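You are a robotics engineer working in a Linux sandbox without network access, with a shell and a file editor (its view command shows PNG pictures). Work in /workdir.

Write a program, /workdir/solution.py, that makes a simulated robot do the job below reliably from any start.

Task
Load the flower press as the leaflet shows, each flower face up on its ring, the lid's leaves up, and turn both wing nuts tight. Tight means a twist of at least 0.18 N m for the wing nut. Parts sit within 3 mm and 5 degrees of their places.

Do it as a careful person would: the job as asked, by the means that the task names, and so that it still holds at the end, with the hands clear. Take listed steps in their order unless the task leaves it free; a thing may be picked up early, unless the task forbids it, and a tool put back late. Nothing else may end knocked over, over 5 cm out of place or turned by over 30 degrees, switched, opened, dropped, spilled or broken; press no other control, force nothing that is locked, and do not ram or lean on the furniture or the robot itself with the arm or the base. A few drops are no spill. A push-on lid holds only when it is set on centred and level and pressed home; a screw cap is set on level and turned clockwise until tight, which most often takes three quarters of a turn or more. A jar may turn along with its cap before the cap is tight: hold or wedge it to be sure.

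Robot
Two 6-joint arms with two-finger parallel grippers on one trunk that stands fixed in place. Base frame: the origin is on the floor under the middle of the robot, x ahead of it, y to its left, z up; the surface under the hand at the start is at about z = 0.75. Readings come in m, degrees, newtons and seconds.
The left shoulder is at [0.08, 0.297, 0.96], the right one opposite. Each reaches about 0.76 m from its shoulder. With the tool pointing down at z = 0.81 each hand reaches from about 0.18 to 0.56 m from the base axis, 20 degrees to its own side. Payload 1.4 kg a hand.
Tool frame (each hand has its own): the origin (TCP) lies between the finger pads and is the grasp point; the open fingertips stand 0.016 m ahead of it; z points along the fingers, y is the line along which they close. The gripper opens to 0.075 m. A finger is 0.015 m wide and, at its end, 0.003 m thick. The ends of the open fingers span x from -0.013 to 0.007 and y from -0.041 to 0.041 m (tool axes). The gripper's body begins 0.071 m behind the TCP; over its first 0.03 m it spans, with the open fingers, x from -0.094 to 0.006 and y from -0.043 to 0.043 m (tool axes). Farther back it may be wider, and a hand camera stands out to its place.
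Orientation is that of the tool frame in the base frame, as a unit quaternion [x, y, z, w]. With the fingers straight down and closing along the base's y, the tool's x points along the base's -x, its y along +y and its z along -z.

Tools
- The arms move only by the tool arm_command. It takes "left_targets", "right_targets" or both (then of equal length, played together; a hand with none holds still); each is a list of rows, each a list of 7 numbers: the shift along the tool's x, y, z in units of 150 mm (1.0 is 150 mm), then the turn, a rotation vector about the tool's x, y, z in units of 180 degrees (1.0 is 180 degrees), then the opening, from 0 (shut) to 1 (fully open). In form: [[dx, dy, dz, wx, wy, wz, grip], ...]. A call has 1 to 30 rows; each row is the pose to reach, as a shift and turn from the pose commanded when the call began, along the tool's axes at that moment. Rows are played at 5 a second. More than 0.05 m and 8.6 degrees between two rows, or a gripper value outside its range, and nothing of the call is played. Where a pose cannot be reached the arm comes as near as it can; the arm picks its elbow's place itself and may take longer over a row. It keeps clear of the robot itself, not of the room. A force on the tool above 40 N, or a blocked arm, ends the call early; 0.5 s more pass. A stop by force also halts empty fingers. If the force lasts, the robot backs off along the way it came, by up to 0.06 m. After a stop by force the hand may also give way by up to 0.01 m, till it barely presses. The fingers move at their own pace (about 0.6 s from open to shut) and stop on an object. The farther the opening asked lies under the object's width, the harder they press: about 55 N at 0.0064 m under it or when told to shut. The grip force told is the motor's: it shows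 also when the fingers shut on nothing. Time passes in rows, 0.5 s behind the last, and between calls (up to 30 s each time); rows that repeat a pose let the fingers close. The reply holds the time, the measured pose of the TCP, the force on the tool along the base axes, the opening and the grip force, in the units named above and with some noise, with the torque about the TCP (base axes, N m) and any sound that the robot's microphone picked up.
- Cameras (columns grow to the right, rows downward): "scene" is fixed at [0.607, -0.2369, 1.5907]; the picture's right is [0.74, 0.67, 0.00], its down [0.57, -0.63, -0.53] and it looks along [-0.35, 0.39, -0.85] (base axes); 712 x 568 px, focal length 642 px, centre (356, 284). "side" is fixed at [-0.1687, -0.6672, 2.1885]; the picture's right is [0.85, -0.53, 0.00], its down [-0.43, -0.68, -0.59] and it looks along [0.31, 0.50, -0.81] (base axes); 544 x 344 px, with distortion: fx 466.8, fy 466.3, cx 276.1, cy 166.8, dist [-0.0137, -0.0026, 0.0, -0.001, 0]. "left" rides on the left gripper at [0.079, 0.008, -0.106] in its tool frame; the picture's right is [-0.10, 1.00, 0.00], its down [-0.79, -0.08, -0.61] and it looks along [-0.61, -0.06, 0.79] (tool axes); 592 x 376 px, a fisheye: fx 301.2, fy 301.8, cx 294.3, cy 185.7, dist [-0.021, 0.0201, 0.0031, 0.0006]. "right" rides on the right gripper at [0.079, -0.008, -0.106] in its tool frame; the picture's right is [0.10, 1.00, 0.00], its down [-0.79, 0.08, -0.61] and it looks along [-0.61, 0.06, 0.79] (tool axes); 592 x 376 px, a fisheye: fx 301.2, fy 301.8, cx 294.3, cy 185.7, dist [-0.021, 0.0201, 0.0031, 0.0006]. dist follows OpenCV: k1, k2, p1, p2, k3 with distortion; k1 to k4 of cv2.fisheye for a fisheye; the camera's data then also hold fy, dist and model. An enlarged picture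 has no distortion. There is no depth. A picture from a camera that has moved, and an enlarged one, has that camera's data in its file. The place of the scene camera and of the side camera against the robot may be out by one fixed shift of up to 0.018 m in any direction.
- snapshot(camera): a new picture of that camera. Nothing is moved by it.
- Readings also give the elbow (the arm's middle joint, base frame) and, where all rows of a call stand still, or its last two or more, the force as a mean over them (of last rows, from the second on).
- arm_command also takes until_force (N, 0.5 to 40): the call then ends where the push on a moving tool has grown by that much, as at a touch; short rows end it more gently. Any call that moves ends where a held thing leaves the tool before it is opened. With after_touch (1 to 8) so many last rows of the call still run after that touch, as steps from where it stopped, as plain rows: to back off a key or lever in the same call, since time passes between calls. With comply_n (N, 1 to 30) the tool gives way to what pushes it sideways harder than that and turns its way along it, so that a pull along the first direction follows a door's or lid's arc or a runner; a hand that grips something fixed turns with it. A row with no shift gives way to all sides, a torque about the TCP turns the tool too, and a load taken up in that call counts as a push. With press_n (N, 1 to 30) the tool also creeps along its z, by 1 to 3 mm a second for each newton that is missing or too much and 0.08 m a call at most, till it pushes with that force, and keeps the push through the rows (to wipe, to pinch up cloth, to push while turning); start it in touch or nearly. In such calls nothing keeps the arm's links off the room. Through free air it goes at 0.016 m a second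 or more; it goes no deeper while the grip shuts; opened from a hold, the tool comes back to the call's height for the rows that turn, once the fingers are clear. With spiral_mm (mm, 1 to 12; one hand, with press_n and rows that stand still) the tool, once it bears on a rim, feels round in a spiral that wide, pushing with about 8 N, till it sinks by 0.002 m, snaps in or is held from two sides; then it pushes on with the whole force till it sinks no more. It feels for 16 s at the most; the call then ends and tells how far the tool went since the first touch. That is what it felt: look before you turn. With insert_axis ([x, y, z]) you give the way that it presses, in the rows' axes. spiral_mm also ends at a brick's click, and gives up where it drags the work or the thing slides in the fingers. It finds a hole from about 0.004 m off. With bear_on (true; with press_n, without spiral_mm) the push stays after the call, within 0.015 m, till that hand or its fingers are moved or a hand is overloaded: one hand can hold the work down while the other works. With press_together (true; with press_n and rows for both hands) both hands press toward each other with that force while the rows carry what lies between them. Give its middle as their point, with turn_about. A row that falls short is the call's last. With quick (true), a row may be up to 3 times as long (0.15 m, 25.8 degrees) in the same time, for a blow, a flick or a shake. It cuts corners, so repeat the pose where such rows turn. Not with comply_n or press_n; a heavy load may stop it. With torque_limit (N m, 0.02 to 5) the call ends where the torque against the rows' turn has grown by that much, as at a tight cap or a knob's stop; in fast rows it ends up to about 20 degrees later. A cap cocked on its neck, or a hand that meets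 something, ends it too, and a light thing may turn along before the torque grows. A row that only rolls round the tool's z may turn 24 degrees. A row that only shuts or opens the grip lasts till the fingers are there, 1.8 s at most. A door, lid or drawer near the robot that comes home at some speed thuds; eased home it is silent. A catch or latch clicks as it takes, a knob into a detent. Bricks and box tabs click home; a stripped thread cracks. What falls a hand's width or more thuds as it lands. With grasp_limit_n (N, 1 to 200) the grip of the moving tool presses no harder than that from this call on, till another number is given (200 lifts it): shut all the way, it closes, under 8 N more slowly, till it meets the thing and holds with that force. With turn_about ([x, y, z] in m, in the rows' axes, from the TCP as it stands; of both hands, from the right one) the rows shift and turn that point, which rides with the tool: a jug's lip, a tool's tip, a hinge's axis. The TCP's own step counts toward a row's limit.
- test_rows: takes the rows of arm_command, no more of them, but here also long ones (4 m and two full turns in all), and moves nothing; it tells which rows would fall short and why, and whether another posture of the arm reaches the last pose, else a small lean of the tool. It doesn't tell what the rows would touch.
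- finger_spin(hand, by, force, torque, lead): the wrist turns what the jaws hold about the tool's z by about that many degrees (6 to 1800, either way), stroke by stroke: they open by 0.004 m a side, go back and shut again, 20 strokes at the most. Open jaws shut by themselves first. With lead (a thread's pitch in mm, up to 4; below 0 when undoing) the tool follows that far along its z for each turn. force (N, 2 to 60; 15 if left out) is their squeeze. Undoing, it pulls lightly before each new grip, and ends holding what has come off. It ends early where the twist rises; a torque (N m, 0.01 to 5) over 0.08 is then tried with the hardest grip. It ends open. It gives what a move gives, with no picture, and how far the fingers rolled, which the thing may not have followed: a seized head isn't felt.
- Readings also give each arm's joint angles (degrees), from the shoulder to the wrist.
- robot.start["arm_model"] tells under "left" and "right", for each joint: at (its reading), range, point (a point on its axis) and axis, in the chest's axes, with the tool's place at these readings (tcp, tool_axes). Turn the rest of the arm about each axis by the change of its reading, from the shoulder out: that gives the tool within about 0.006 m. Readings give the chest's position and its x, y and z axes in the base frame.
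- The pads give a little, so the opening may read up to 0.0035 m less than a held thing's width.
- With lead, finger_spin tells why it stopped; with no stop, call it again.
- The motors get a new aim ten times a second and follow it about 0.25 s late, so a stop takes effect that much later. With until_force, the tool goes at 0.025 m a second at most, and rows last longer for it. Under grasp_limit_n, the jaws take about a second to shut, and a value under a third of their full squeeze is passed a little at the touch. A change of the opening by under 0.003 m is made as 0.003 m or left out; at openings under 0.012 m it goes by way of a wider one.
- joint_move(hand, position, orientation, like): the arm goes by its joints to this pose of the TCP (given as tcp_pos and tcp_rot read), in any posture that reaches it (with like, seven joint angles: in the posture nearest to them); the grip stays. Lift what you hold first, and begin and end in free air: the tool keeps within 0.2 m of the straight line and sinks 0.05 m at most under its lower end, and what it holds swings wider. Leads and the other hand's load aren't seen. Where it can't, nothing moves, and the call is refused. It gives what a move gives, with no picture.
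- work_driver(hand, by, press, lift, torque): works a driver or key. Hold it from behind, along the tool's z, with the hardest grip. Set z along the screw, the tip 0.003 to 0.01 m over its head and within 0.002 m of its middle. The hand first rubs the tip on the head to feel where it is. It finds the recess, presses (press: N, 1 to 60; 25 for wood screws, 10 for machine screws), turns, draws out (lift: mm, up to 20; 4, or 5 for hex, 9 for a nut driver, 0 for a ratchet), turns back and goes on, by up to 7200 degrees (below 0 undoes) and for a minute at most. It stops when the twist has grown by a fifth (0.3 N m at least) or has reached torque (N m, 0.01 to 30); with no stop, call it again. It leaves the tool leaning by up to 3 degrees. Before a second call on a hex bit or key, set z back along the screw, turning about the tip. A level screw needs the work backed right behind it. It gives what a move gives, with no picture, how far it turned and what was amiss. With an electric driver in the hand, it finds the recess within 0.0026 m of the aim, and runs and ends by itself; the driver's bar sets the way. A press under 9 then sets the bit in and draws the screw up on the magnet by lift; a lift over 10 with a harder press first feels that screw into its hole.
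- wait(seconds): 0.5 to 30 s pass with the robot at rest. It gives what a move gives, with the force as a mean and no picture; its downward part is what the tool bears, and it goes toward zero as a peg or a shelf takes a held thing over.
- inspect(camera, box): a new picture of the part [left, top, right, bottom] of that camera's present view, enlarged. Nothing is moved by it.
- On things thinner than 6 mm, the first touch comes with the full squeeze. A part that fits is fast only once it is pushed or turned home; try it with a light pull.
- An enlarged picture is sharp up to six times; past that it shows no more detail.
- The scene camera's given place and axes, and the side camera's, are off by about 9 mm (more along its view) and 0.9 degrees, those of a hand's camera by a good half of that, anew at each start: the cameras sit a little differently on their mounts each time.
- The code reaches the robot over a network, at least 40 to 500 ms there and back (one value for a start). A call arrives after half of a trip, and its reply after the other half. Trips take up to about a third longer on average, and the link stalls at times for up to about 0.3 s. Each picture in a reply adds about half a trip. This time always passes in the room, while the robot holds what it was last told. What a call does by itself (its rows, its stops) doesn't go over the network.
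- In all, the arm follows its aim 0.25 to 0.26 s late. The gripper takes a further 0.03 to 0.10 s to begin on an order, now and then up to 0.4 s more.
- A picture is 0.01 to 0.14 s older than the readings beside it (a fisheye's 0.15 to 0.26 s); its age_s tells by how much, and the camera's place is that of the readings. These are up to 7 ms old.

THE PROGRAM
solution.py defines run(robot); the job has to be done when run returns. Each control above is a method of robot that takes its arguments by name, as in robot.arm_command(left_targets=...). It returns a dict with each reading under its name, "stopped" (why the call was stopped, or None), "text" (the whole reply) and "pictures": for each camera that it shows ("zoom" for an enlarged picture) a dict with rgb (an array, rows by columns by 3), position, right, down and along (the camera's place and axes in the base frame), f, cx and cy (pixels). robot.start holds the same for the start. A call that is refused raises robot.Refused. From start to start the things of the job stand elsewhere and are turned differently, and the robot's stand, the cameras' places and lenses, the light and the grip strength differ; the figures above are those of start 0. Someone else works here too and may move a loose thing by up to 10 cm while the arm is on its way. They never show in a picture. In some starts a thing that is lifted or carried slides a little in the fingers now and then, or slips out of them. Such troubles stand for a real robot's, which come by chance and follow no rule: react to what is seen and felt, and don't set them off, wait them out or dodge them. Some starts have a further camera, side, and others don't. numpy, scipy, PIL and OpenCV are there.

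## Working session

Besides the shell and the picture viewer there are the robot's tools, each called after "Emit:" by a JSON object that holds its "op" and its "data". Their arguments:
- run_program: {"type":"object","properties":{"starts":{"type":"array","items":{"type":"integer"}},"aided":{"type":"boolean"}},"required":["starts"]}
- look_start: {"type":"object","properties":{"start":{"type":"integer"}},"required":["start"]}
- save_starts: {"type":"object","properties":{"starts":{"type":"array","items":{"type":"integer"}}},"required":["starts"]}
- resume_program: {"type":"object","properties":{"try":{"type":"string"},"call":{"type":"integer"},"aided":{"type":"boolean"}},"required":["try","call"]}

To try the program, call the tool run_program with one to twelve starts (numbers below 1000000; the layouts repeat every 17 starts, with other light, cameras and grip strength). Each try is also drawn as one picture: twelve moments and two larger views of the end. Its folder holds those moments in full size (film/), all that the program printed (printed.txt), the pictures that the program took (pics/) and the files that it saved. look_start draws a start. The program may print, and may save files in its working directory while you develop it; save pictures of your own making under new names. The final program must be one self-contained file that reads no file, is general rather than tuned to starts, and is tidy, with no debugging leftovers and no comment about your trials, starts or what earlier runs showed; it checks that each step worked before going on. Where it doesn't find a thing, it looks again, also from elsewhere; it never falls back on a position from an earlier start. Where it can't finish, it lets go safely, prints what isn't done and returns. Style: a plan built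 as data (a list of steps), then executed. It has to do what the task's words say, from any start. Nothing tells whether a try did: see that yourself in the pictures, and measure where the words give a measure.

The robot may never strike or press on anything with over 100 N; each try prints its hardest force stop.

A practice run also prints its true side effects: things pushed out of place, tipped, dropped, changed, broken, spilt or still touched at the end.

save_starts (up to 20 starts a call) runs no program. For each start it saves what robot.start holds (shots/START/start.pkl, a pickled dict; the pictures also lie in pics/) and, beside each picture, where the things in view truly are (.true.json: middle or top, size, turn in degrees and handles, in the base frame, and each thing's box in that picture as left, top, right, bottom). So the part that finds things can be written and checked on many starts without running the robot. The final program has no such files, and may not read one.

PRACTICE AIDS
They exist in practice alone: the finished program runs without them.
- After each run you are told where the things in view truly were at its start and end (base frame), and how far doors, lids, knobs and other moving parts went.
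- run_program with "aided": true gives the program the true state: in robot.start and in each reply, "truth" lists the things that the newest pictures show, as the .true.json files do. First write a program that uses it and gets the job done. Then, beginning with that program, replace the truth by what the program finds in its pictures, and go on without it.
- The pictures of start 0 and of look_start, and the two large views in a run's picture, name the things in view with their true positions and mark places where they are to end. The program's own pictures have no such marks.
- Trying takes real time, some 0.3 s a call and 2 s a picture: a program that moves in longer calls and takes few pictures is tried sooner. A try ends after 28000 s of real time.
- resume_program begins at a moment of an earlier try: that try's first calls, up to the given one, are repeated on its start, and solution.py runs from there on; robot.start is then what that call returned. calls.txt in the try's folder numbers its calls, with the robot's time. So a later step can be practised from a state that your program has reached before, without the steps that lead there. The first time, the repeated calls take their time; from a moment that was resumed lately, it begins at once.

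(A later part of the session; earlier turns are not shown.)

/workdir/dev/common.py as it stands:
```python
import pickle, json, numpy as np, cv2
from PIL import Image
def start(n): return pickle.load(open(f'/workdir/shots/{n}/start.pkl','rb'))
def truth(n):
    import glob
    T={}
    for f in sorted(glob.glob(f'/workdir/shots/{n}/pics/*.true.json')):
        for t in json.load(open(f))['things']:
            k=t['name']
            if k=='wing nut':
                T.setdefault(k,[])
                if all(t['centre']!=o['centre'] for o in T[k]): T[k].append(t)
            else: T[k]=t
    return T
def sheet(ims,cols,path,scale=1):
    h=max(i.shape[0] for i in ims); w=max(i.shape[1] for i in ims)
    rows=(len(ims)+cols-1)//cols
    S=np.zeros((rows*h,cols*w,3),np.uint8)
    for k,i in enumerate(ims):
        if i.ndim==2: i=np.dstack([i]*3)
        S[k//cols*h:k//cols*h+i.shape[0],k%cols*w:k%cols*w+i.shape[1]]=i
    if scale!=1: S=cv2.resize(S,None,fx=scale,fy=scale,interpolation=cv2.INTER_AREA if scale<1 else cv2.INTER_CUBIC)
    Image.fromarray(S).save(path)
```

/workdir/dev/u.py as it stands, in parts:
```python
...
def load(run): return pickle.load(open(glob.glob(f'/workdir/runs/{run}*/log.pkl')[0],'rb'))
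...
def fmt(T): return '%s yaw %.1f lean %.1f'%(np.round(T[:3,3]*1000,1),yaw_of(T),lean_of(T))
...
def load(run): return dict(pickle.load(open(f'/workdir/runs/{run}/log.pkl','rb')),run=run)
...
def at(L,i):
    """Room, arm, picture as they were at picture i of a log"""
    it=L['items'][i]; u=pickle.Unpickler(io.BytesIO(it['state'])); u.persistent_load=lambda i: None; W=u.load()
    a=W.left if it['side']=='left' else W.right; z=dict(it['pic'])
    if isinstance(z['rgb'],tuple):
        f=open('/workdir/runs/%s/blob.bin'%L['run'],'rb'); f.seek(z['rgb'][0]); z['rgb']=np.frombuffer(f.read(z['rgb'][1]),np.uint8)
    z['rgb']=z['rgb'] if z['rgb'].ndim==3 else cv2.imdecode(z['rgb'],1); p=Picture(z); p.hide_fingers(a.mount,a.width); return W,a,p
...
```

```bash
cd /workdir && cat dev/full.py dev/p42.py; cat runs/036_start83/report.txt | cut -c1-250; grep -n "MARK\|Trouble" runs/036_start83/trace.txt
```

```text
"""runs the plan with a mark after every step; UNTIL = first step not to run; FROM = (run, mark) to resume"""
from hook import *
import press,builtins,traceback
REPORT=open('report.txt','w')
def say(*a): builtins.print(*a,file=REPORT,flush=True); trace(*a)
T0=time.time()
def shout(*a):
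    e=sys.exc_info()[1]
    if e is not None and not isinstance(e,Setback): say(traceback.format_exc())
    if isinstance(e,TimeoutError): raise SystemExit
    say('t %.0f c %d'%(ROOM[0].robot.clock,ROOM[0].robot.n),*a,'[%.0f min]'%((time.time()-T0)/60))
press.print=shout
_see=press.see_on_stud
def see(W,a):
    g=_see(W,a); say('      off %.0f'%g,fmt(inv(W.base.pose)@a.nut.pose),[(x[0][2],x[1]) for x in tr('nut') if x[0][2]>.8],[(x[0][2],x[2]) for x in tr('lid')]); return g
press.see_on_stud=see
_wind=press.wind
def wind(a,*k,**o):
    w=a.width; r=_wind(a,*k,**o); say('      t %.0f wind %s %.0f w %.1f %.1f f %.0f'%(a.robot.clock,a.side[0],k[2],w*1000,a.width*1000,a.robot.last[a.side+'_gripper_force']),a.torque,a.force,(a.robot.last['stopped'] or '')[:70]); return r
press.wind=wind
_ring=press.see_on_ring
def ring(W,a,f):
    seat=_ring(W,a,f); m=apply(inv(seat),f.pose[:3,3])[:2]*1000; w=tr('white blot'); t=tr(f.name.split()[0]); b=tr('press base'); true=''
    if w and t and b: true=(apply(inv(pose(rz(b[0][1]),w[0][0])),t[0][0])[:2]*1000-[RING*1000*(W.flowers.index(f)-1),0]).round(1)
    say('      ring',f.name[:4],a.side[0],'seen',m.round(1),'true',true,'seat vs base',(apply(inv(seat_of(W,f)),seat[:3,3])*1000).round(1),'tips %.1f'%((apply(a.pose,fingertips(a.width))[:,2].min()-seat[2,3])*1000+4),'view',(unit(apply(inv(seat),a.camera[:3,3]))[:2]).round(2)); return seat
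press.see_on_ring=ring
def flowers(W):
    b=tr('press base')
    if not b: return
    B=pose(rz(b[0][1]),b[0][0]); out=[]
    for n in ('pink','yellow','purple','white blot'):
        out+=['%s %s t%s'%(n,(apply(inv(B),x[0])*1000).round(1),x[2]) for x in tr(n)]
    say('      TRUE',*out,'| yaw',b[0][1],round(yaw_of(W.base.pose)))
def go(robot,until=99,source=None,afresh=None):
    robot=Count(robot); i=0
    if source: W=restore(source[0],source[1],robot); i=source[1]
    else: W=Room(robot)
    plan=make_plan(W); t0=time.process_time()
    try:
        while i<min(until,len(plan)):
            if i==afresh: carry_out(W,'afresh',start_afresh)
            if not carry_out(W,*plan[i]): say('GAVE UP',plan[i][0]); break
            if plan[i][1] is check_flowers: flowers(W)
            if plan[i][1] is stand_nut: say('      nuts',[fmt(n.pose) if n.known else None for n in W.nuts],tr('nut'))
            i+=1; MARKS[i]=(robot.n,freeze(W)); save(); trace('MARK',i,'call',robot.n)
        print('steps',i,'cpu %.0f'%(time.process_time()-t0))
    except BaseException: say(traceback.format_exc()); raise
    finally: save()
from full import go
import os
def run(robot): go(robot,12,afresh={'81':5,'82':9}.get(os.getcwd().split('start')[-1]))
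t 151 c 56 Done: find all the parts. [4 min]
t 181 c 71 Done: set the press within reach of both hands. [5 min]
t 187 c 74 Done: find the front of the press. [5 min]
t 231 c 99 Done: put on the white pad, rings up. [6 min]
      ring pink r seen [0.5 2.4] true [0.1 2. ] seat vs base [-1.4 -2.2 -0. ] tips 0.9 view [0.33 0.24]
      ring pink r seen [-0.4  2.4] true [-0.9  1.8] seat vs base [ 0.1 -4.1  0.2] tips 3.0 view [0.31 0.24]
      ring pink r seen [-0.4  2. ] true [0.1 1.5] seat vs base [-0.  -6.   0.1] tips 4.7 view [0.31 0.23]
t 292 c 139 Trouble (lay the pink flower on its ring): the pink flower is not seen on its ring. [7 min]
      ring pink l seen [0.8 0. ] true [ 2.  -1.5] seat vs base [-0.9 -0.6 -1.4] tips 2.9 view [-0.29  0.43]
t 327 c 158 Done: lay the pink flower on its ring. [8 min]
      ring yell r seen [-0.1  0.3] true [0. 0.] seat vs base [-0.5 -0.9  0.1] tips 0.6 view [ 0.28 -0.46]
t 356 c 174 Done: lay the yellow flower on its ring. [9 min]
      ring purp r seen [ 0.4 -0.6] true [ 0.9 -0.6] seat vs base [ 0.1 -0.3 -0.2] tips 1.1 view [-0.46 -0.3 ]
t 383 c 190 Done: lay the purple flower on its ring. [10 min]
      ring pink r seen [ 1.6 -0.4] true [ 2.  -1.5] seat vs base [0.4 0.1 0.2] tips 46.9 view [0.4 0. ]
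      ring yell r seen [-0.2  1. ] true [0. 0.] seat vs base [0.4 0.1 0.4] tips 46.7 view [0.19 0.  ]
      ring purp r seen [ 1.2 -0.2] true [ 0.9 -0.6] seat vs base [0.4 0.  0.1] tips 47.0 view [-0.04  0.  ]
t 386 c 195 Done: check all three flowers. [10 min]
      TRUE pink [-42.1  -1.5  -2. ] t0 yellow [ 0.  0. -2.] t0 purple [45.  -0.6 -2. ] t0 white blot [ 0.  0. -7.] t0 | yaw -88.0 -88
t 422 c 214 Done: put on the green pad. [11 min]
t 458 c 235 Done: put on the lid, leaves up. [11 min]
t 495 c 252 Done: stand the left wing nut up. [12 min]
      nuts ['[459.9  55.7 758.8] yaw 60.3 lean 1.8', '[ 594.  -231.8  765.8] yaw 13.0 lean 141.1'] [([0.593, -0.239, 0.758], 13.0, 140), ([0.46, 0.055, 0.769], 61.0, 0)]
t 506 c 255 Trouble (stand the right wing nut up): the wing nut is not where it was. [13 min]
t 733 c 344 Trouble (stand the right wing nut up): the wing nut is nowhere to be seen. [18 min]
t 987 c 438 Trouble (stand the right wing nut up): the wing nut is nowhere to be seen. [25 min]
t 1262 c 540 Trouble (stand the right wing nut up): the wing nut is nowhere to be seen. [32 min]
t 1334 c 571 Done: stand the right wing nut up. [34 min]
      nuts [None, '[461.5  54.6 759. ] yaw 61.2 lean 0.1'] [([0.633, -0.324, 0.755], -62.0, 101), ([0.46, 0.055, 0.769], 61.0, 0)]
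115:MARK 1 call 56
128:MARK 2 call 71
134:MARK 3 call 74
156:MARK 4 call 99
180:t 292 c 139 Trouble (lay the pink flower on its ring): the pink flower is not seen on its ring. [7 min]
201:MARK 5 call 158
215:MARK 6 call 174
229:MARK 7 call 190
241:MARK 8 call 195
263:MARK 9 call 214
285:MARK 10 call 235
299:MARK 11 call 252
302:t 506 c 255 Trouble (stand the right wing nut up): the wing nut is not where it was. [13 min]
427:t 733 c 344 Trouble (stand the right wing nut up): the wing nut is nowhere to be seen. [18 min]
554:t 987 c 438 Trouble (stand the right wing nut up): the wing nut is nowhere to be seen. [25 min]
691:t 1262 c 540 Trouble (stand the right wing nut up): the wing nut is nowhere to be seen. [32 min]
747:MARK 12 call 571
```

```bash
cd /workdir && cat src/b_edges.py; cat dev/t44.py dev/t17.py dev/u.py
```

```text
# ------------------------------------------------------------------------ edge models of things
# A model maps the eye's place to the edge points seen from there: point, tangent, kind, weight.

OUTLINE, MARK, STROKE = 0, 1, 2
STUD = 79.3 * MM
RING = 44.1 * MM
STUD_HEIGHT = 34 * MM


def segment(a, b, count, kind=OUTLINE):
    a, b = np.asarray(a, float), np.asarray(b, float)
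    points = a + (b - a) * ((np.arange(count) + 0.5) / count)[:, None]
    return np.column_stack([points, np.tile([*unit(b - a), kind, 1], (count, 1))])


def circle(centre, radius, count, kind=OUTLINE, weight=1.0):
    t = np.arange(count) * 2 * np.pi / count
    return np.column_stack([centre + radius * vec(np.cos(t), np.sin(t), 0),
                            vec(-np.sin(t), np.cos(t), 0), np.tile([kind, weight], (count, 1))])


def slab_edges(eye, top, bottom):
    """The long edges of a block that has these corners of its top and of its bottom face."""
    signs = np.array([[-1, -1, 1], [1, -1, 1], [1, 1, 1], [-1, 1, 1]])
    sides = []
    for a, b in zip(signs, np.roll(signs, -1, 0)):
        count = int(22 * norm((b - a) * top) / top[0])
        sides.append(segment(a * top, b * top, count))
        if np.cross(b - a, UP) @ (eye - a * bottom) > 0:
            sides.append(segment(a * bottom, b * bottom, count))
    return np.vstack(sides)


def stud_edges(eye, foot_height):
    edges = []
    for foot in vec([-STUD, STUD], 0, foot_height):
        across = 3 * MM * unit(np.cross(UP, eye - foot))
        bare = STUD_HEIGHT - MM - foot_height
        edges += [segment(foot + side, foot + side + UP * bare, int(bare / 0.004) + 1, MARK)
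                  for side in (across, -across)]
    return np.vstack(edges)


def leaf_edges():
    edges = [circle(np.zeros(3), 5.4 * MM, 12, MARK)]
    for sx, sy, x in grid((-1, 1), (-1, 1), (11.3, 24.5, 37.7)).T:
        leaf = (vec([0, 8.6, 11.6, 3], [0, 5.6, 15.7, 10.2], 0) + [x, 0, 0]) * [sx, sy, 1] * MM
        edges += [segment(0.8 * a + 0.2 * b, 0.2 * a + 0.8 * b, 1, MARK)
                  for a, b in zip(leaf, np.roll(leaf, -1, 0))]
    return np.vstack(edges)


HOLES = np.vstack([circle(vec(x, 0, -0.5 * MM), 3.3 * MM, 12, weight=0.5) for x in (-STUD, STUD)])
RINGS = np.vstack([circle(vec(x, 0, 0), 17.8 * MM, 28, STROKE) for x in (-RING, 0, RING)])
LEAVES = leaf_edges()
FINGER = MM * np.array([[6, 23.1, -50], [5.75, 7.36, -11.9], [5.63, 2.66, 14.46],
                        [5.39, 1.72, 15.46], [4.63, 0.2, 15.5], [-5.92, 0.2, 15.3],
                        [-18.4, 0.13, 0.2], [-38.65, 1.5, -22.25]])
FINGERTIP = 15.5 * MM


def finger_edges(width):
    edges = []
    for side in (1, -1):
        line = (FINGER + [0, width / 2, 0]) * [1, side, 1]
        edges += [segment(*piece) for piece in zip(line, line[1:], (14, 12, 3, 3, 8, 8, 10))]
    return np.vstack(edges)


# ------------------------------------------------------------------------------------- pictures

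HUES = {"pink": (1.24, -0.21), "yellow": (0.65, 1.98), "purple": (0.95, -0.81)}


def slopes(colours):
    """The products of a picture's slopes along its two axes, summed over the colours."""
    x, y = (cv2.Sobel(colours, -1, *order, scale=1 / 8) for order in ((1, 0), (0, 1)))
    return (x * x).sum(-1), (x * y).sum(-1), (y * y).sum(-1)


class Picture:
    """An enlarged, and so undistorted, picture of a hand camera."""

    def __init__(self, data):
        self.rgb, self.f = data["rgb"], data["f"]
        self.centre = np.array([data["cx"], data["cy"]]) - 0.5
        log = np.log(cv2.GaussianBlur(self.rgb.astype(np.float32), (0, 0), 0.7) + 12)
        self.colour = np.dstack([log.mean(2), 1.5 * (log[..., 0] - log[..., 1]),
                                 1.5 * (log[..., 1] - log[..., 2])])
        self.hidden = np.zeros(self.rgb.shape[:2], np.uint8)

    def pixel(self, points):
        return self.f * points[..., :2] / np.maximum(points[..., 2:], 1e-3) + self.centre

    def ray(self, pixels):
        offset = (pixels - self.centre) / self.f
        return unit(vec(offset[..., 0], offset[..., 1], 1))

    def sample(self, image, pixels, mode=cv2.INTER_LINEAR):
        flat = np.float32(pixels).reshape(-1, pixels.shape[-2], 2)
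        values = cv2.remap(image, flat, None, mode, borderMode=cv2.BORDER_REPLICATE)
        return values.reshape(pixels.shape[:-1] + image.shape[2:])

    def sees(self, pixels):
        inside = ((pixels >= 3) & (pixels < np.array(self.hidden.shape[::-1]) - 4)).all(-1)
        return inside & (self.sample(self.hidden, pixels, cv2.INTER_NEAREST) == 0)

    def hide(self, points, rim=3):
        """Marks the convex hull of these points (camera frame) as not to be used."""
        hull = cv2.convexHull(np.int32(np.clip(self.pixel(points).round(), -2e4, 2e4)))
        cv2.fillConvexPoly(self.hidden, hull, 1)
        cv2.polylines(self.hidden, [hull], True, 1, 2 * rim)

    def hide_fingers(self, mount, width):
        back = [[-0.06, 0.003, -0.04], [0.006, 0.003, -0.06], [0.006, 0.027, -0.06]]
        for side in (1, -1):
            finger = (np.vstack([FINGER, back]) + [0, width / 2, 0]) * [1, side, 1]
            self.hide(apply(inv(mount), finger))
        self.hide(apply(inv(mount), grid([0.006], (-0.09, 0.09), (-0.053, -0.13)).T))

    def board_mask(self):
        blueness = cv2.blur(-self.colour[..., 1] - self.colour[..., 2], (3, 3))
        blueness[(self.hidden > 0) | (self.rgb.min(2) > 225)] = -1
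        typical = np.median(blueness[blueness > min(0.1, np.percentile(blueness, 95))])
        patches, count = ndimage.label(ndimage.binary_opening(blueness > 0.5 * typical - 0.1,
                                                              iterations=2))
        areas = np.bincount(patches.ravel())
        areas[0] = 0
        return (areas > 0.1 * areas.max())[patches]

    def board_colour(self):
        return np.median(self.colour[self.board_mask()][::7], 0)

    def flattened(self, plane, half_x, half_y, cell):
        """The picture laid on a plane: places in it, colours against the board's, and cover."""
        places = vec(*np.meshgrid(np.arange(-half_x, half_x, cell),
                                  np.arange(-half_y, half_y, cell), indexing="ij"), 0)
        points = apply(plane, places)
        pixels = self.pixel(points)
        colours = self.sample(self.colour, pixels) - self.board_colour
        return places, colours, self.sees(pixels) & (points[..., 2] > 0.02)

    def rosette(self, plane, colour, half_x, half_y, cell):
        """The place on a plane of a ring of petals of this colour, if there is one."""
        places, colours, covered = self.flattened(plane, half_x, half_y, cell)
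        unlike = {name: norm((colours[..., 1:] - hue) / [0.45, 0.55]) for name, hue in HUES.items()}
        petal = covered & (unlike[colour] < 1) & (unlike[colour] <= np.min([*unlike.values()], 0))
        size = int(0.021 / cell)
        radius = cell * np.hypot(*np.mgrid[-size:size + 1, -size:size + 1])

        def share(inner, outer):
            ring = np.float32((radius >= inner) & (radius < outer))
            count, cover = (cv2.filter2D(np.float32(image), -1, ring, borderType=0)
                            for image in (petal, covered))
            return count / np.maximum(cover, 0.4 * ring.sum())

        score = share(0.005, 0.0145) - share(0.0145, 0.02) - 0.3 * share(0, 0.0045)
        if score.max() < 0.35:
            return None
        peak = places[np.unravel_index(score.argmax(), score.shape)]
        return places[(score > score.max() - 0.03) & (norm(places - peak) < 0.004)].mean(0)

    def lettered(self, plane):
        """Whether the strip along a plane's x is more streaked in its middle than at its ends."""
        places, colours, covered = self.flattened(plane, 0.09, 0.0035, 0.3 * MM)
        light, outward = colours[..., 0].mean(1), abs(places[:, 0, 0])
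        streaks = abs(light - ndimage.gaussian_filter1d(light, 8))
        middle, ends = covered.all(1) & (outward < 0.045), covered.all(1) & (outward > 0.055)
        if min(middle.sum(), ends.sum()) < 80:
            raise Setback("the side of the base is not in view")
        return streaks[middle].mean() > 0.011 + 1.2 * np.median(streaks[ends])

    def project(self, T, edges):
        """The edge points of a model at T: their places in the camera, pixels and normals."""
        points = apply(T, edges[:, :3])
        pixels = self.pixel(points)
        ahead = self.pixel(points + 1e-4 * edges[:, 3:6] @ T[:3, :3].T)
        return points, pixels, unit(ahead - pixels)[:, ::-1] * [1, -1]

    def edge_maps(self, zoom):
        """For each of twelve directions, how clear an edge runs across it, in a shrunken picture."""
        xx, xy, yy = slopes(cv2.resize(self.colour, None, fx=zoom, fy=zoom,
                                       interpolation=cv2.INTER_AREA))
        angles = np.arange(12)[:, None, None] * np.pi / 6
        across = np.sqrt(abs(xx + yy + (xx - yy) * np.cos(angles) + 2 * xy * np.sin(angles)) / 2)
        clear = np.maximum(across - 1.5 * np.roll(across, 6, 0) - 0.008, 0)
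        clear = np.float32(clear / (clear + 0.025))
        hidden = cv2.resize(self.hidden, None, fx=zoom, fy=zoom, interpolation=cv2.INTER_AREA)
        return np.where(hidden > 0, np.float32(0.2), clear)

    def search(self, model, guesses, cell, reach):
        """Slides the model at each guess over the picture: the best scores, and the poses there."""
        depth = guesses[:, 2, 3].mean()
        zoom, reach = depth / (cell * self.f), int(reach / cell)
        rim = 2 * reach + 1
        maps = np.pad(self.edge_maps(zoom), [(0, 0), (rim, rim), (rim, rim)], constant_values=0.1)
        windows = np.lib.stride_tricks.sliding_window_view(maps, (rim, rim), (1, 2))
        scores, poses = np.zeros(len(guesses)), guesses.copy()
        for i, T in enumerate(guesses):
            _, pixels, normals = self.project(T, model(inv(T)[:3, 3]))
            bins = np.round(np.arctan2(normals[:, 1], normals[:, 0]) * 12 / np.pi).astype(int) % 12
            corners = np.int32((pixels + 0.5) * zoom) + rim - reach
            corners = np.clip(corners, 0, np.array(windows.shape[2:0:-1]) - 1)
            weights = 1 / (((normals @ normals.T) ** 8).mean(1) + 0.03)
            score = np.average(windows[bins, corners[:, 1], corners[:, 0]], 0, weights)
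            scores[i] = score.max()
            step = np.array(np.unravel_index(score.argmax(), score.shape))[::-1] - reach
            poses[i, :2, 3] += step * cell * T[2, 3] / depth
        return scores, poses

    def crossings(self, pixels, normals, kinds, reach):
        """The edges that cross each normal within reach: their offsets and their strengths."""
        steps = np.arange(-reach - 3, reach + 4.0)
        line = pixels[:, None] + normals[:, None] * steps[:, None]
        along = normals[:, None, ::-1] * [-1.5, 1.5]
        profile = sum(self.sample(self.colour, line + k * along) for k in (-1, 0, 1)) / 3
        light = profile[..., 0]
        stroke = 2 * (np.minimum(light[:, :-4], light[:, 4:]) - light[:, 2:-2])
        strength = np.where(kinds[:, None] == STROKE, np.maximum(stroke, 0),
                            norm(profile[:, 3:-1] - profile[:, 1:-3]))
        a, b, c = strength[:, :-2], strength[:, 1:-1], strength[:, 2:]
        peak = (b >= a) & (b > c) & (b > 0.05)
        offsets = steps[3:-3] + peak * (a - c) / np.minimum(2 * (a - 2 * b + c), -1e-6)
        return offsets, b * peak


class Fit:
    """Draws an edge model onto the edges of a picture, from a guess of its pose in the camera.

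    The spread is the covariance of the guess, and the result's information is that of the edges
    alone, both as twists in the thing's own frame.
    """

    def __init__(self, picture, model, guess, spread, reaches, slop=0.4 * MM):
        self.pose, self.match, self.seen, self.information = guess, 0.0, 0.0, np.zeros((6, 6))
        self.marked, prior = 0.0, np.linalg.inv(spread)
        for reach in reaches:
            edges = model(inv(self.pose)[:3, 3])
            points, pixels, normals = picture.project(self.pose, edges)
            shown = picture.sees(pixels) & (points[:, 2] > 0.02)
            if shown.sum() < 12:
                self.match = self.seen = 0.0
                return
            edges, pixels, normals = edges[shown], pixels[shown], normals[shown]
            offsets, strength = picture.crossings(pixels, normals, edges[:, 6], reach)
            aims = (pixels * normals).sum(1)[:, None] + offsets
            merit = strength / (strength.max(1, keepdims=True) + 1e-9)
            merit = np.minimum(merit * np.minimum(1, strength / 0.15), 0.7)
            for scale in np.geomspace(0.7 * reach, max(0.5, 0.2 * reach), 4):
                points = apply(self.pose, edges[:, :3])
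                misses = aims - (picture.pixel(points) * normals).sum(1)[:, None]
                weights = merit / (1 + (misses / scale) ** 2) ** 2
                best = np.arange(len(edges)), weights.argmax(1)
                misses, weights = misses[best], weights[best] * edges[:, 7]
                slope = np.column_stack([normals, -(normals * points[:, :2]).sum(1) / points[:, 2]])
                slope = slope * (picture.f / points[:, 2:]) @ self.pose[:3, :3]
                J = np.column_stack([slope, np.radians(np.cross(edges[:, :3], slope))])
                self.information = (J.T * weights) @ J
                pull = (J.T * weights) @ misses / scale ** 2
                pull += prior @ untwist(inv(self.pose) @ guess)
                step = np.linalg.solve(self.information / scale ** 2 + prior, pull)
                self.pose = self.pose @ twist(step)
            self.seen = shown.mean()
            hit = (abs(misses) < 2 * scale + slop * picture.f / points[:, 2]) & (merit[best] > 0.15)
            self.match = hit.mean()
            marks = edges[:, 6] != OUTLINE
            self.marked = hit[marks].mean() if marks.sum() > 6 else 1.0

    @property
    def good(self):
        return self.match > 0.62 and self.marked > 0.45 and self.seen > 0.3


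from u import *
import hook,sys
ims=[]; cache={}
for s in sys.argv[1:]:
    run,i=s.split(':'); i=int(i); run=run.replace('_','_start')
    if run not in cache: cache={run:load(run)}
    L=cache[run]; W,a,p=at(L,i); im=p.rgb.copy(); ims.append(cv2.resize(im,(592,round(592*im.shape[0]/im.shape[1]))))
    if W.base.known:
        T=inv(W.base.pose)@a.pose; print(s,L['items'][i]['tag'],'tool in base',fmt(T),'w %.1f'%(a.width*1000),'stud tips in tool',(apply(inv(T),vec([-STUD,STUD],0,STUD_HEIGHT))*1000).round(1).tolist())
sheet(ims,3 if len(ims)>4 else 2,'/workdir/v/a.png',0.7 if len(ims)>4 else .9)
from u import *
import hook,t16,sys
ims=[]; cache={}
for s in sys.argv[1:]:
    run,i=s.split(':'); i=int(i); run=run.replace('_','_start')
    if run not in cache: cache={run:load(run)}
    L=cache[run]; W,a,p=at(L,i); it=L['items'][i]
    im=p.rgb.copy()
    if 'nutfit' in it:
        im=draw(p,it['nutfit'],W.nuts[0].edges); print(s,it['tag'],fmt(a.camera@it['nutfit']),[(x['centre'],x['yaw'],x.get('tilt')) for x in it['truth'] or [] if 'nut' in x['name']],t16.describe(a.pose))
    ims.append(cv2.resize(im,(592,round(592*im.shape[0]/im.shape[1]))))
sheet(ims,3 if len(ims)>4 else 2,'/workdir/v/a.png',0.75 if len(ims)>4 else 1)
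import glob,pickle,common
from press import *
from common import sheet
np.set_printoptions(suppress=True,linewidth=200,precision=2)
def load(run): return pickle.load(open(glob.glob(f'/workdir/runs/{run}*/log.pkl')[0],'rb'))
def draw(pic,X,model,im=None,s=1,col=(255,0,0)):
    if im is None: im=cv2.resize(pic.rgb,None,fx=s,fy=s,interpolation=cv2.INTER_CUBIC)
    E=model(inv(X)[:3,3]); Q=apply(X,E[:,:3]); uv=(pic.pixel(Q[Q[:,2]>.01])+.5)*s-.5
    for u in uv:
        if np.abs(u).max()<5000: cv2.circle(im,tuple(np.round(u*16).astype(int).tolist()),14,col,-1,cv2.LINE_AA,4)
    return im
def fmt(T): return '%s yaw %.1f lean %.1f'%(np.round(T[:3,3]*1000,1),yaw_of(T),lean_of(T))
class Replay:
    class Refused(Exception): pass
    def __init__(s,log): s.start=log['start']
    def inspect(s,camera,box): return dict(pictures=dict(zoom=s.next))
def replay(run):
    log=load(run); r=Replay(log); W=Room(r)
    def pics():
        for it in log['items']:
            a=W.left if it['side']=='left' else W.right; r.next=it['pic']; a.width=it['width']; p=a.picture()
            if a.mount is a.told_mount: p.fm=a.find_mount(p)
            yield a,p
    return W,pics()
SURVEY=['009_start%d'%n for n in (1,2,7,8,11,12,13,15)]
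def load(run): return dict(pickle.load(open(f'/workdir/runs/{run}/log.pkl','rb')),run=run)
def true_things(n):
    """poses (top centre) in the board's frame"""
    T=common.truth(n%17); g=np.array(T['green blotting pad']['centre']); p=np.array(T['purple aster']['centre'])
    d=g-p; yaw=np.degrees(np.arctan2(d[1],d[0])-np.arctan2(.505,-.015)); B=pose(rz(yaw),[*(g-rz(yaw)@[.005,.235,0])[:2],.759]); out={}
    for k,z in (('press base',.775),('white blotting pad',.780),('green blotting pad',.780),('press lid',.787),('pink cosmos',.783),('yellow daisy',.783),('purple aster',.783)):
        out[k]=inv(B)@pose(rz(T[k]['yaw']),[*T[k]['centre'][:2],z])
    for i,t in enumerate(T['wing nut']):
        R=rz(t['yaw'])@rx(t['tilt']); out['nut%d'%i]=inv(B)@pose(R,np.array(t['centre'])-R@[0,0,.0098])
    return out
import io
def at(L,i):
    """Room, arm, picture as they were at picture i of a log"""
    it=L['items'][i]; u=pickle.Unpickler(io.BytesIO(it['state'])); u.persistent_load=lambda i: None; W=u.load()
    a=W.left if it['side']=='left' else W.right; z=dict(it['pic'])
    if isinstance(z['rgb'],tuple):
        f=open('/workdir/runs/%s/blob.bin'%L['run'],'rb'); f.seek(z['rgb'][0]); z['rgb']=np.frombuffer(f.read(z['rgb'][1]),np.uint8)
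    z['rgb']=z['rgb'] if z['rgb'].ndim==3 else cv2.imdecode(z['rgb'],1); p=Picture(z); p.hide_fingers(a.mount,a.width); return W,a,p
def save(im,s=1): sheet([im],1,'/workdir/v/a.png',s)
```

```bash
cd /workdir && sed -n 295,330p runs/036_start83/trace.txt | cut -c1-200; sed -n 715,747p runs/036_start83/trace.txt | cut -c1-200; cd dev; python - <<'E'
from u import *
import hook
L=load('036_start83')
last=None
for i,it in enumerate(L['items']):
    t=[(x['centre'],x['yaw'],x.get('tilt')) for x in it['truth'] or [] if 'nut' in x['name'] and x['centre'][1]<-.1]
    if t and t!=last: print(i,it['call'],it['tag'],t); last=t
E
rm -f trace.txt blob.bin
```

```text
   nut score 0.65 match 0.57 seen 1.00 
   surprise 18.8 
t 495 c 252 Done: stand the left wing nut up. [12 min]
      nuts ['[459.9  55.7 758.8] yaw 60.3 lean 1.8', '[ 594.  -231.8  765.8] yaw 13.0 lean 141.1'] [([0.593, -0.239, 0.758], 13.0, 140), ([0.46, 0.055, 0.769], 61.0, 0)]
MARK 11 call 252
pic 67 call 255 t 505.6 right confirm take
   nut score 0.15 match 0.12 seen 1.00 [ 3.5   0.59 -0.9  -1.52 -0.47  4.71]
t 506 c 255 Trouble (stand the right wing nut up): the wing nut is not where it was. [13 min]
pic 68 call 259 t 512.1 right spot_nut follow_leads
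   nut score 0.21 match 0.38 seen 1.00 
pic 69 call 261 t 520.1 right scan locate
   fit board match 1.00 marked 1.00 seen 0.26 [ 0.49  1.23  0.51  0.14 -0.02  0.23]
   surprise 4.0 
   fit base match 0.00 marked 0.00 seen 0.00 [ 0.  0.  0.  0.  0. -0.]
pic 70 call 263 t 522.9 right spot_nut follow_leads
   nut score 0.23 match 0.19 seen 1.00 
pic 71 call 265 t 528.6 right spot_nut follow_leads
   nut score 0.27 match 0.35 seen 1.00 
pic 72 call 267 t 535.0 right scan locate
   fit board match 1.00 marked 1.00 seen 0.22 [ 0.49  0.71 -0.25 -0.17 -0.19 -0.05]
   surprise 1.2 
   fit base match 0.00 marked 0.00 seen 0.00 [ 0.  0.  0.  0.  0. -0.]
pic 73 call 269 t 538.1 right spot_nut follow_leads
   nut score 0.19 match 0.36 seen 1.00 
pic 74 call 271 t 544.7 right scan locate
   fit board match 1.00 marked 1.00 seen 0.42 [-1.05  0.56  0.42  0.08  0.28  0.03]
   surprise 2.8 
   fit base match 1.00 marked 1.00 seen 0.97 [ 2.38 -0.89  0.87 -0.19 -0.76  0.18]
   surprise 7.6 
pic 75 call 273 t 547.8 right spot_nut follow_leads
   nut score 0.31 match 0.40 seen 1.00 
pic 76 call 275 t 553.2 right spot_nut follow_leads
   nut score 0.31 match 0.52 seen 1.00 
pic 77 call 277 t 559.5 right spot_nut follow_leads
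   nut score 0.26 match 0.25 seen 1.00 
pic 78 call 280 t 569.5 left scan locate
   surprise 1.4 
pic 198 call 554 t 1292.7 right scan survey
   fit board match 1.00 marked 1.00 seen 0.32 [ 1.23 -1.77  1.14  0.04 -0.59 -0.24]
   surprise 3.2 
   fit base match 0.96 marked 1.00 seen 0.34 [ 3.68  2.91  4.29 -1.79 -0.02 -0.23]
   surprise 29.1 
pic 199 call 556 t 1296.5 right scan survey
   fit board match 1.00 marked 1.00 seen 0.45 [-3.58  2.18  2.38  0.06 -0.38 -0.01]
   surprise 7.4 
   fit base match 0.90 marked 0.76 seen 0.61 [-4.2  -1.53 -0.37  0.19 -0.3  -0.23]
   surprise 13.5 
pic 200 call 558 t 1300.2 right spot_nut follow_leads
   nut score 0.23 match 0.39 seen 1.00 
pic 201 call 560 t 1306.8 right scan locate
   fit board match 1.00 marked 1.00 seen 0.28 [ 0.95 -2.07  0.37 -0.01 -0.21 -0.08]
   surprise 7.2 
   fit base match 0.00 marked 0.00 seen 0.00 [ 0.  0.  0.  0.  0. -0.]
pic 202 call 562 t 1309.6 right spot_nut follow_leads
   nut score 0.25 match 0.41 seen 1.00 
pic 203 call 564 t 1315.0 right spot_nut follow_leads
   nut score 0.13 match 0.11 seen 1.00 
pic 204 call 566 t 1321.0 right spot_nut follow_leads
   nut score 0.09 match 0.02 seen 1.00 
pic 205 call 568 t 1327.1 right scan locate
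   fit board match 1.00 marked 1.00 seen 0.22 [-1.98  1.72 -0.01 -0.59 -0.39 -0.19]
   surprise 1.6 
   fit base match 0.00 marked 0.00 seen 0.00 [ 0.  0.  0.  0.  0. -0.]
pic 206 call 571 t 1333.8 left spot_nut follow_leads
   nut score 0.65 match 0.75 seen 1.00 
   surprise 3.7 
t 1334 c 571 Done: stand the right wing nut up. [34 min]
      nuts [None, '[461.5  54.6 759. ] yaw 61.2 lean 0.1'] [([0.633, -0.324, 0.755], -62.0, 101), ([0.46, 0.055, 0.769], 61.0, 0)]
MARK 12 call 571
0 3 scan [([0.593, -0.239, 0.759], 13.0, 141)]
24 71 confirm [([0.593, -0.239, 0.758], 13.0, 141)]
36 131 see_on_ring [([0.593, -0.239, 0.758], 13.0, 140)]
67 255 confirm [([0.633, -0.324, 0.755], -62.0, 101)]
```

```bash
cd /workdir/dev && python t44.py 036_83:69 036_83:72 036_83:201 036_83:205; rm -f trace.txt blob.bin; python - <<'E'
from u import *
L=load('036_start83'); W,a,p=at(L,69); print(fmt(W.board.pose)); print(L['items'][0]['truth'])
E
rm -f trace.txt blob.bin
```

```text
036_83:69 scan tool in base [196.5 224.9 110.2] yaw -32.4 lean 159.7 w 48.4 stud tips in tool [[-112.2, 343.3, -45.1], [21.7, 263.5, -16.1]]
036_83:72 scan tool in base [109.3 198.4 106.5] yaw -17.1 lean 160.0 w 48.4 stud tips in tool [[-121.8, 255.2, -15.8], [29.7, 211.3, 0.2]]
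036_83:201 scan tool in base [196.5 219.  106.6] yaw -32.9 lean 160.0 w 48.4 stud tips in tool [[-113.0, 338.3, -46.0], [20.2, 257.5, -16.1]]
036_83:205 scan tool in base [100.6 201.1 109. ] yaw -17.7 lean 159.4 w 48.4 stud tips in tool [[-109.7, 257.1, -15.8], [41.4, 211.6, 0.1]]
[450.5 110.7 758.9] yaw 4.2 lean 0.0
[{'name': 'press base', 'centre': [0.547, 0.121, 0.784], 'size': [0.19, 0.056, 0.05], 'yaw': -50.0, 'tilt': 0, 'foot_top_z': [0.759, 0.808]}, {'name': 'white blotting pad', 'centre': [0.342, 0.338, 0.777], 'size': [0.186, 0.054, 0.005], 'yaw': -86.0, 'tilt': 0, 'foot_top_z': [0.775, 0.78]}, {'name': 'green blotting pad', 'centre': [0.437, 0.345, 0.777], 'size': [0.186, 0.054, 0.005], 'yaw': -86.0, 'tilt': 0, 'foot_top_z': [0.775, 0.78]}, {'name': 'press lid', 'centre': [0.532, 0.352, 0.781], 'size': [0.19, 0.056, 0.012], 'yaw': -86.0, 'tilt': 0, 'foot_top_z': [0.775, 0.787]}, {'name': 'pink cosmos', 'centre': [0.565, -0.152, 0.781], 'size': [0.03, 0.03, 0.004], 'yaw': -86.0, 'tilt': 0, 'foot_top_z': [0.779, 0.783]}, {'name': 'yellow daisy', 'centre': [0.415, -0.163, 0.781], 'size': [0.03, 0.03, 0.004], 'yaw': -86.0, 'tilt': 0, 'foot_top_z': [0.779, 0.783]}, {'name': 'purple aster', 'centre': [0.49, -0.157, 0.781], 'size': [0.03, 0.03, 0.004], 'yaw': -86.0, 'tilt': 0, 'foot_top_z': [0.779, 0.783]}, {'name': 'wing nut', 'centre': [0.593, -0.239, 0.759], 'size': [0.034, 0.014, 0.02], 'yaw': 13.0, 'tilt': 141, 'foot_top_z': [0.746, 0.771]}, {'name': 'wing nut', 'centre': [0.438, 0.079, 0.764], 'size': [0.034, 0.014, 0.02], 'yaw': 32.0, 'tilt': 112, 'foot_top_z': [0.754, 0.774]}, {'name': 'slatted rest', 'centre': [0.437, 0.345, 0.767], 'size': [0.14, 0.27, 0.016], 'yaw': -86.0, 'tilt': 0, 'foot_top_z': [0.759, 0.775]}, {'name': 'blue project board', 'centre': [0.45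, 0.11, 0.754], 'size': [0.7, 0.34, 0.009], 'yaw': -86.0, 'tilt': 0, 'foot_top_z': [0.75, 0.759]}, {'name': 'statice sprig', 'centre': [0.591, 0.549, 0.793], 'size': [0.022, 0.016, 0.029], 'yaw': 180.0, 'tilt': 0, 'foot_top_z': [0.779, 0.807]}, {'name': 'seed head', 'centre': [0.606, 0.546, 0.794], 'size': [0.014, 0.018, 0.031], 'yaw': 180.0, 'tilt': 0, 'foot_top_z': [0.779, 0.809]}, {'name': 'drying stand', 'centre': [0.49, -0.157, 0.769], 'size': [0.07, 0.22, 0.02], 'yaw': -86.0, 'tilt': 0, 'foot_top_z': [0.759, 0.779]}, {'name': 'small cotton boll', 'centre': [0.587, 0.559, 0.788], 'size': [0.024, 0.014, 0.019], 'yaw': 180.0, 'tilt': 0, 'foot_top_z': [0.779, 0.798]}, {'name': 'straw flower', 'centre': [0.62, 0.554, 0.799], 'size': [0.015, 0.014, 0.041], 'yaw': 180.0, 'tilt': 0, 'foot_top_z': [0.779, 0.82]}]
```

View /workdir/v/a.png

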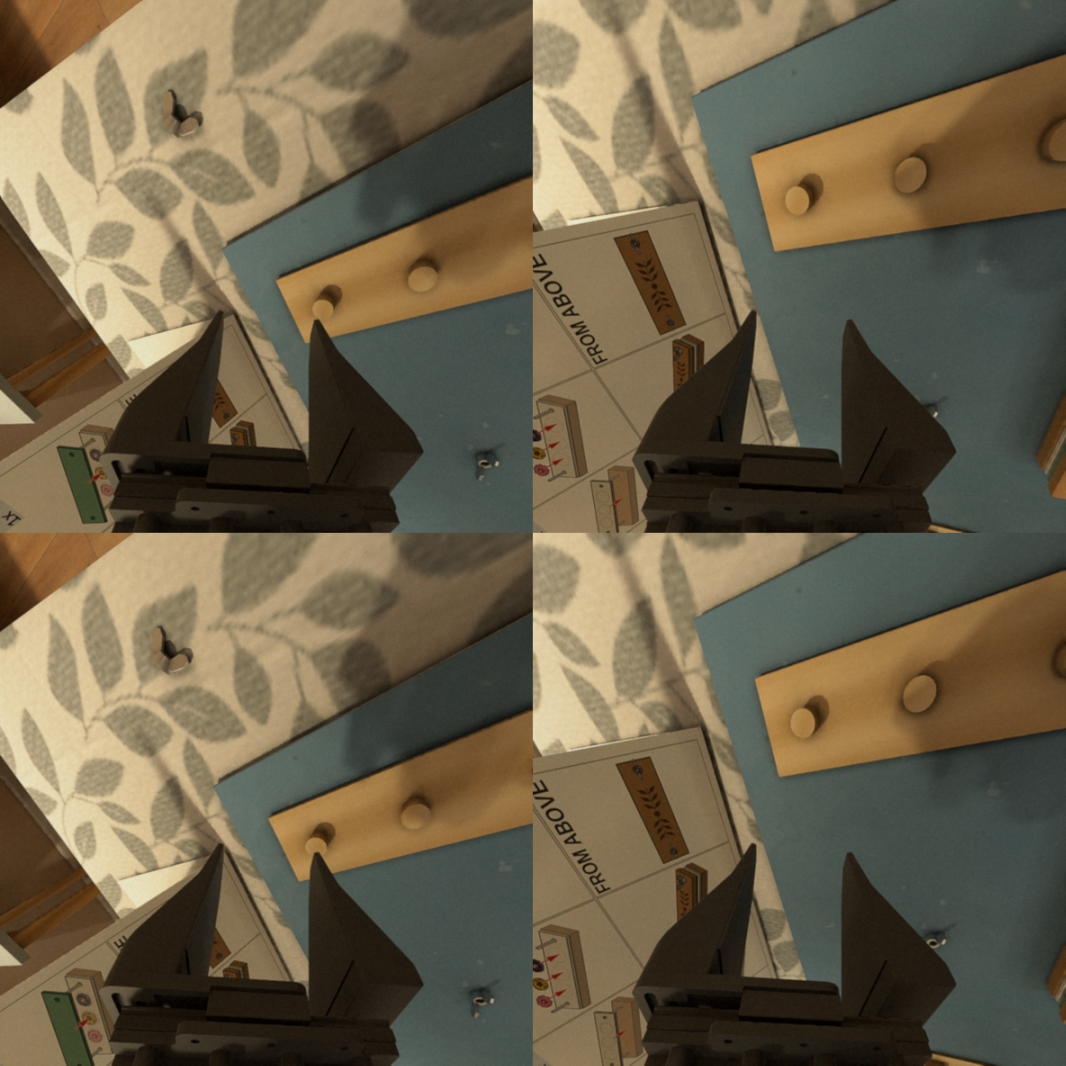

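```bash
cd /workdir && cut -c1-220 runs/036_start80/report.txt | tail -22; grep -n "SHORT" runs/036_start80/trace.txt | cut -c1-420 | head -8; echo; cut -c1-220 runs/036_start81/report.txt | tail -8; awk '/MARK 1[01] /{f=1} f' runs/036_start81/trace.txt | cut -c1-190 | head -90
```

```text
      ring yell r seen [-0.6 -1.5] true [ 0. -1.] seat vs base [0.6 0.6 0.2] tips 1.7 view [-0.47 -0.29]
      ring yell r seen [-0.6 -0.8] true [ 0. -1.] seat vs base [1.8 1.6 0.2] tips 6.6 view [-0.46 -0.28]
t 238 c 117 Done: lay the yellow flower on its ring. [6 min]
      ring purp r seen [-1.2 -1.2] true [-1.1 -1. ] seat vs base [ 1.   0.8 -0.5] tips 0.9 view [-0.47 -0.29]
      ring purp r seen [0.7 0.4] true [1.9 0. ] seat vs base [ 0.3  0.9 -0.1] tips 4.2 view [-0.45 -0.27]
t 280 c 142 Done: lay the purple flower on its ring. [7 min]
      ring pink r seen [-1.  -0.8] true [-0.9 -1. ] seat vs base [-0.3  0.4 -0. ] tips 68.3 view [ 0.24 -0.21]
      ring yell r seen [-0.2 -0.8] true [ 0. -1.] seat vs base [-0.2  0.4  0.2] tips 68.1 view [ 0.01 -0.22]
      ring purp r seen [1.2 0.7] true [1.9 0. ] seat vs base [-0.2  0.5  0.1] tips 68.3 view [-0.22 -0.21]
t 283 c 147 Done: check all three flowers. [7 min]
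      TRUE pink [-46.   0.  -2.] t0 yellow [-1.  0. -2.] t0 purple [45.  1. -2.] t0 white blot [-1.  1. -7.] t0 | yaw -90.0 -90
t 328 c 169 Done: put on the green pad. [8 min]
t 367 c 190 Done: put on the lid, leaves up. [9 min]
t 370 c 191 Trouble (stand the left wing nut up): the left arm has fallen short of a pose. [9 min]
t 382 c 196 Trouble (stand the left wing nut up): the left arm has fallen short of a pose. [10 min]
t 389 c 199 Trouble (stand the left wing nut up): the left arm has fallen short of a pose. [10 min]
t 396 c 202 Trouble (stand the left wing nut up): the left arm has fallen short of a pose. [10 min]
t 401 c 205 Trouble (stand the left wing nut up): the left arm has fallen short of a pose. [10 min]
t 407 c 208 Trouble (stand the left wing nut up): the left arm has fallen short of a pose. [10 min]
t 413 c 211 Trouble (stand the left wing nut up): the left arm has fallen short of a pose. [10 min]
t 418 c 214 Trouble (stand the left wing nut up): the left arm has fallen short of a pose. [10 min]
GAVE UP stand the left wing nut up
233:   call 191 SHORT clock: 370.4
251:   call 196 SHORT clock: 381.8
266:   call 199 SHORT clock: 389.0
281:   call 202 SHORT clock: 396.5
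296:   call 205 SHORT clock: 400.8
311:   call 208 SHORT clock: 406.7
326:   call 211 SHORT clock: 412.6
341:   call 214 SHORT clock: 418.3

      TRUE pink [-44.   1.  -2.] t0 yellow [-1.  0. -2.] t0 purple [43. -1. -2.] t0 white blot [ 0.  0. -7.] t0 | yaw 90.0 90
t 372 c 197 Done: put on the green pad. [10 min]
t 406 c 217 Done: put on the lid, leaves up. [11 min]
t 587 c 299 Trouble (stand the left wing nut up): the wing nut does not come to stand. [16 min]
t 592 c 303 Done: stand the left wing nut up. [16 min]
      nuts [None, '[301.9  33.2 758.9] yaw -1.7 lean 0.4'] [([0.304, 0.033, 0.769], 178.0, 0), ([0.336, -0.018, 0.769], 32.0, 0)]
t 602 c 306 Done: stand the right wing nut up. [17 min]
      nuts ['[334.5 -18.3 759. ] yaw 31.9 lean 0.5', '[302.   33.3 758.9] yaw -1.7 lean 0.3'] [([0.304, 0.033, 0.769], 178.0, 0), ([0.336, -0.018, 0.769], 32.0, 0)]
MARK 10 call 217
pic 57 call 219 t 409.5 left spot_nut follow_leads
   nut score 0.62 match 0.80 seen 1.00 
   surprise 8.6 
pic 58 call 221 t 417.5 left confirm take
   nut score 0.67 match 0.79 seen 1.00 [ 0.13 -4.11  1.84  0.18  1.55  0.72]
   surprise 15.9 
   settle (0.0015,) [[0.1, 0.0, 0.0]] [-0.08 -0.11 -0.04] F [-0.9  0.7  0.2]
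   settle (0.002,) [[0.7, 0.1, -0.4]] [ 0.02 -0.03  0.1 ] F [-0.3 -1.2 -0.5]
pic 59 call 226 t 425.9 left see_load sl
   nut score 0.65 match 0.81 seen 0.83 [  5.05  -2.57   3.09 -21.28 -20.47   1.34]
   load wing nut w 16.7 [  5.05  -2.57   3.09 -21.28 -20.47   1.34]
   settle (0.003,) [[0.0, -0.4, 1.6]] [-0.04  0.23 -0.1 ] F [0.6 0.4 1.1]
pic 60 call 233 t 442.6 left spot_nut follow_leads
   nut score 0.73 match 0.78 seen 1.00 
   surprise 1.1 
pic 61 call 235 t 450.0 left confirm take
   nut score 0.67 match 0.86 seen 1.00 [-0.11  1.53  0.58  0.49  0.66  1.78]
   surprise 2.4 
   settle (0.0015,) [[-0.1, 0.3, -0.2]] [ 0.28  0.1  -0.09] F [-0.5  0.7  1.4]
pic 62 call 240 t 458.2 left see_load sl
   nut score 0.56 match 0.76 seen 0.91 [-0.2   0.03 -0.79 -0.08 -0.37  2.26]
   load wing nut w 33.1 [-0.2   0.03 -0.79 -0.08 -0.37  2.26]
   settle (0.003,) [[0.7, 0.7, 0.2]] [0.06 0.07 0.12] F [-0.4  0.2  1.5]
pic 63 call 248 t 476.7 right spot_nut follow_leads
   nut score 0.74 match 0.81 seen 1.00 
   surprise 0.4 
pic 64 call 251 t 486.8 left confirm take
   nut score 0.80 match 0.78 seen 1.00 [-1.08 -1.83 -0.47 -3.15 -0.91 -6.7 ]
   surprise 20.8 
   settle (0.0015,) [[0.1, -0.4, 0.6]] [0.02 0.14 0.21] F [0.1 0.2 1.5]
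   settle (0.002,) [[1.2, -0.4, -2.0], [-0.1, -1.4, -1.7], [1.1, -0.1, -2.3], [0.2, -1.4, -2.0], [0.7, -0.8, -1.8], [0.7, -0.9, -1.9], [0.4, -1.2, -2.0], [1.2, -0.6, -1.9]] [-0.32 -0.15  0.1
pic 65 call 263 t 505.2 left see_load sl
   nut score 0.65 match 0.88 seen 0.82 [  3.25   2.14   4.02   4.46 -20.41   6.38]
   load wing nut w 14.8 [  3.25   2.14   4.02   4.46 -20.41   6.38]
   settle (0.003,) [[-0.4, 0.5, 1.7]] [0.31 0.2  0.07] F [ 0.2 -0.2  0.7]
pic 66 call 270 t 520.0 left spot_nut follow_leads
   nut score 0.71 match 0.68 seen 1.00 
   surprise 2.7 
pic 67 call 272 t 526.6 left confirm take
   nut score 0.66 match 0.74 seen 1.00 [ 0.56 -0.13 -0.25  5.13  0.21 -0.95]
   surprise 19.3 
   settle (0.0015,) [[-1.8, 2.8, 1.7], [-0.2, -0.7, 0.6]] [ 0.    0.1  -0.13] F [ 0.1 -2.  -1.1]
pic 68 call 278 t 536.1 left see_load sl
   nut score 0.60 match 0.65 seen 0.92 [-0.5   0.5   0.26  3.49  0.93  1.7 ]
   load wing nut w 33.1 [-0.5   0.5   0.26  3.49  0.93  1.7 ]
   settle (0.003,) [[-0.1, -0.2, 1.3]] [ 0.15 -0.29 -0.13] F [-1.2  0.4 -0.4]
pic 69 call 286 t 555.0 right spot_nut follow_leads
   nut score 0.70 match 0.86 seen 0.87 
   surprise 0.2 
pic 70 call 289 t 566.7 left confirm take
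   nut score 0.72 match 0.91 seen 1.00 [ 1.46  1.02  0.04 -0.24 -0.27  1.32]
   surprise 3.0 
   settle (0.0015,) [[-0.6, 0.7, -0.7]] [0.16 0.38 0.1 ] F [0.7 0.1 0.7]
pic 71 call 294 t 574.9 left see_load sl
   nut score 0.59 match 0.88 seen 0.88 [ 0.13  0.48  1.09 -0.78 -0.51 -0.66]
   load wing nut w 33.1 [ 0.13  0.48  1.09 -0.78 -0.51 -0.66]
   settle (0.003,) [[-0.5, 1.3, 0.6]] [0.11 0.17 0.11] F [0.3 0.7 0.8]
t 587 c 299 Trouble (stand the left wing nut up): the wing nut does not come to stand. [16 min]
pic 72 call 303 t 592.2 left spot_nut follow_leads
   nut score 0.66 match 0.68 seen 1.00 
   surprise 5.6 
t 592 c 303 Done: stand the left wing nut up. [16 min]
      nuts [None, '[301.9  33.2 758.9] yaw -1.7 lean 0.4'] [([0.304, 0.033, 0.769], 178.0, 0), ([0.336, -0.018, 0.769], 32.0, 0)]
MARK 11 call 303
pic 73 call 306 t 602.5 right spot_nut follow_leads
   nut score 0.74 match 0.72 seen 1.00 
   surprise 4.7 
t 602 c 306 Done: stand the right wing nut up. [17 min]
      nuts ['[334.5 -18.3 759. ] yaw 31.9 lean 0.5', '[302.   33.3 758.9] yaw -1.7 lean 0.3'] [([0.304, 0.033, 0.769], 178.0, 0), ([0.336, -0.018, 0.769], 32.0, 0)]
MARK 12 call 306
```

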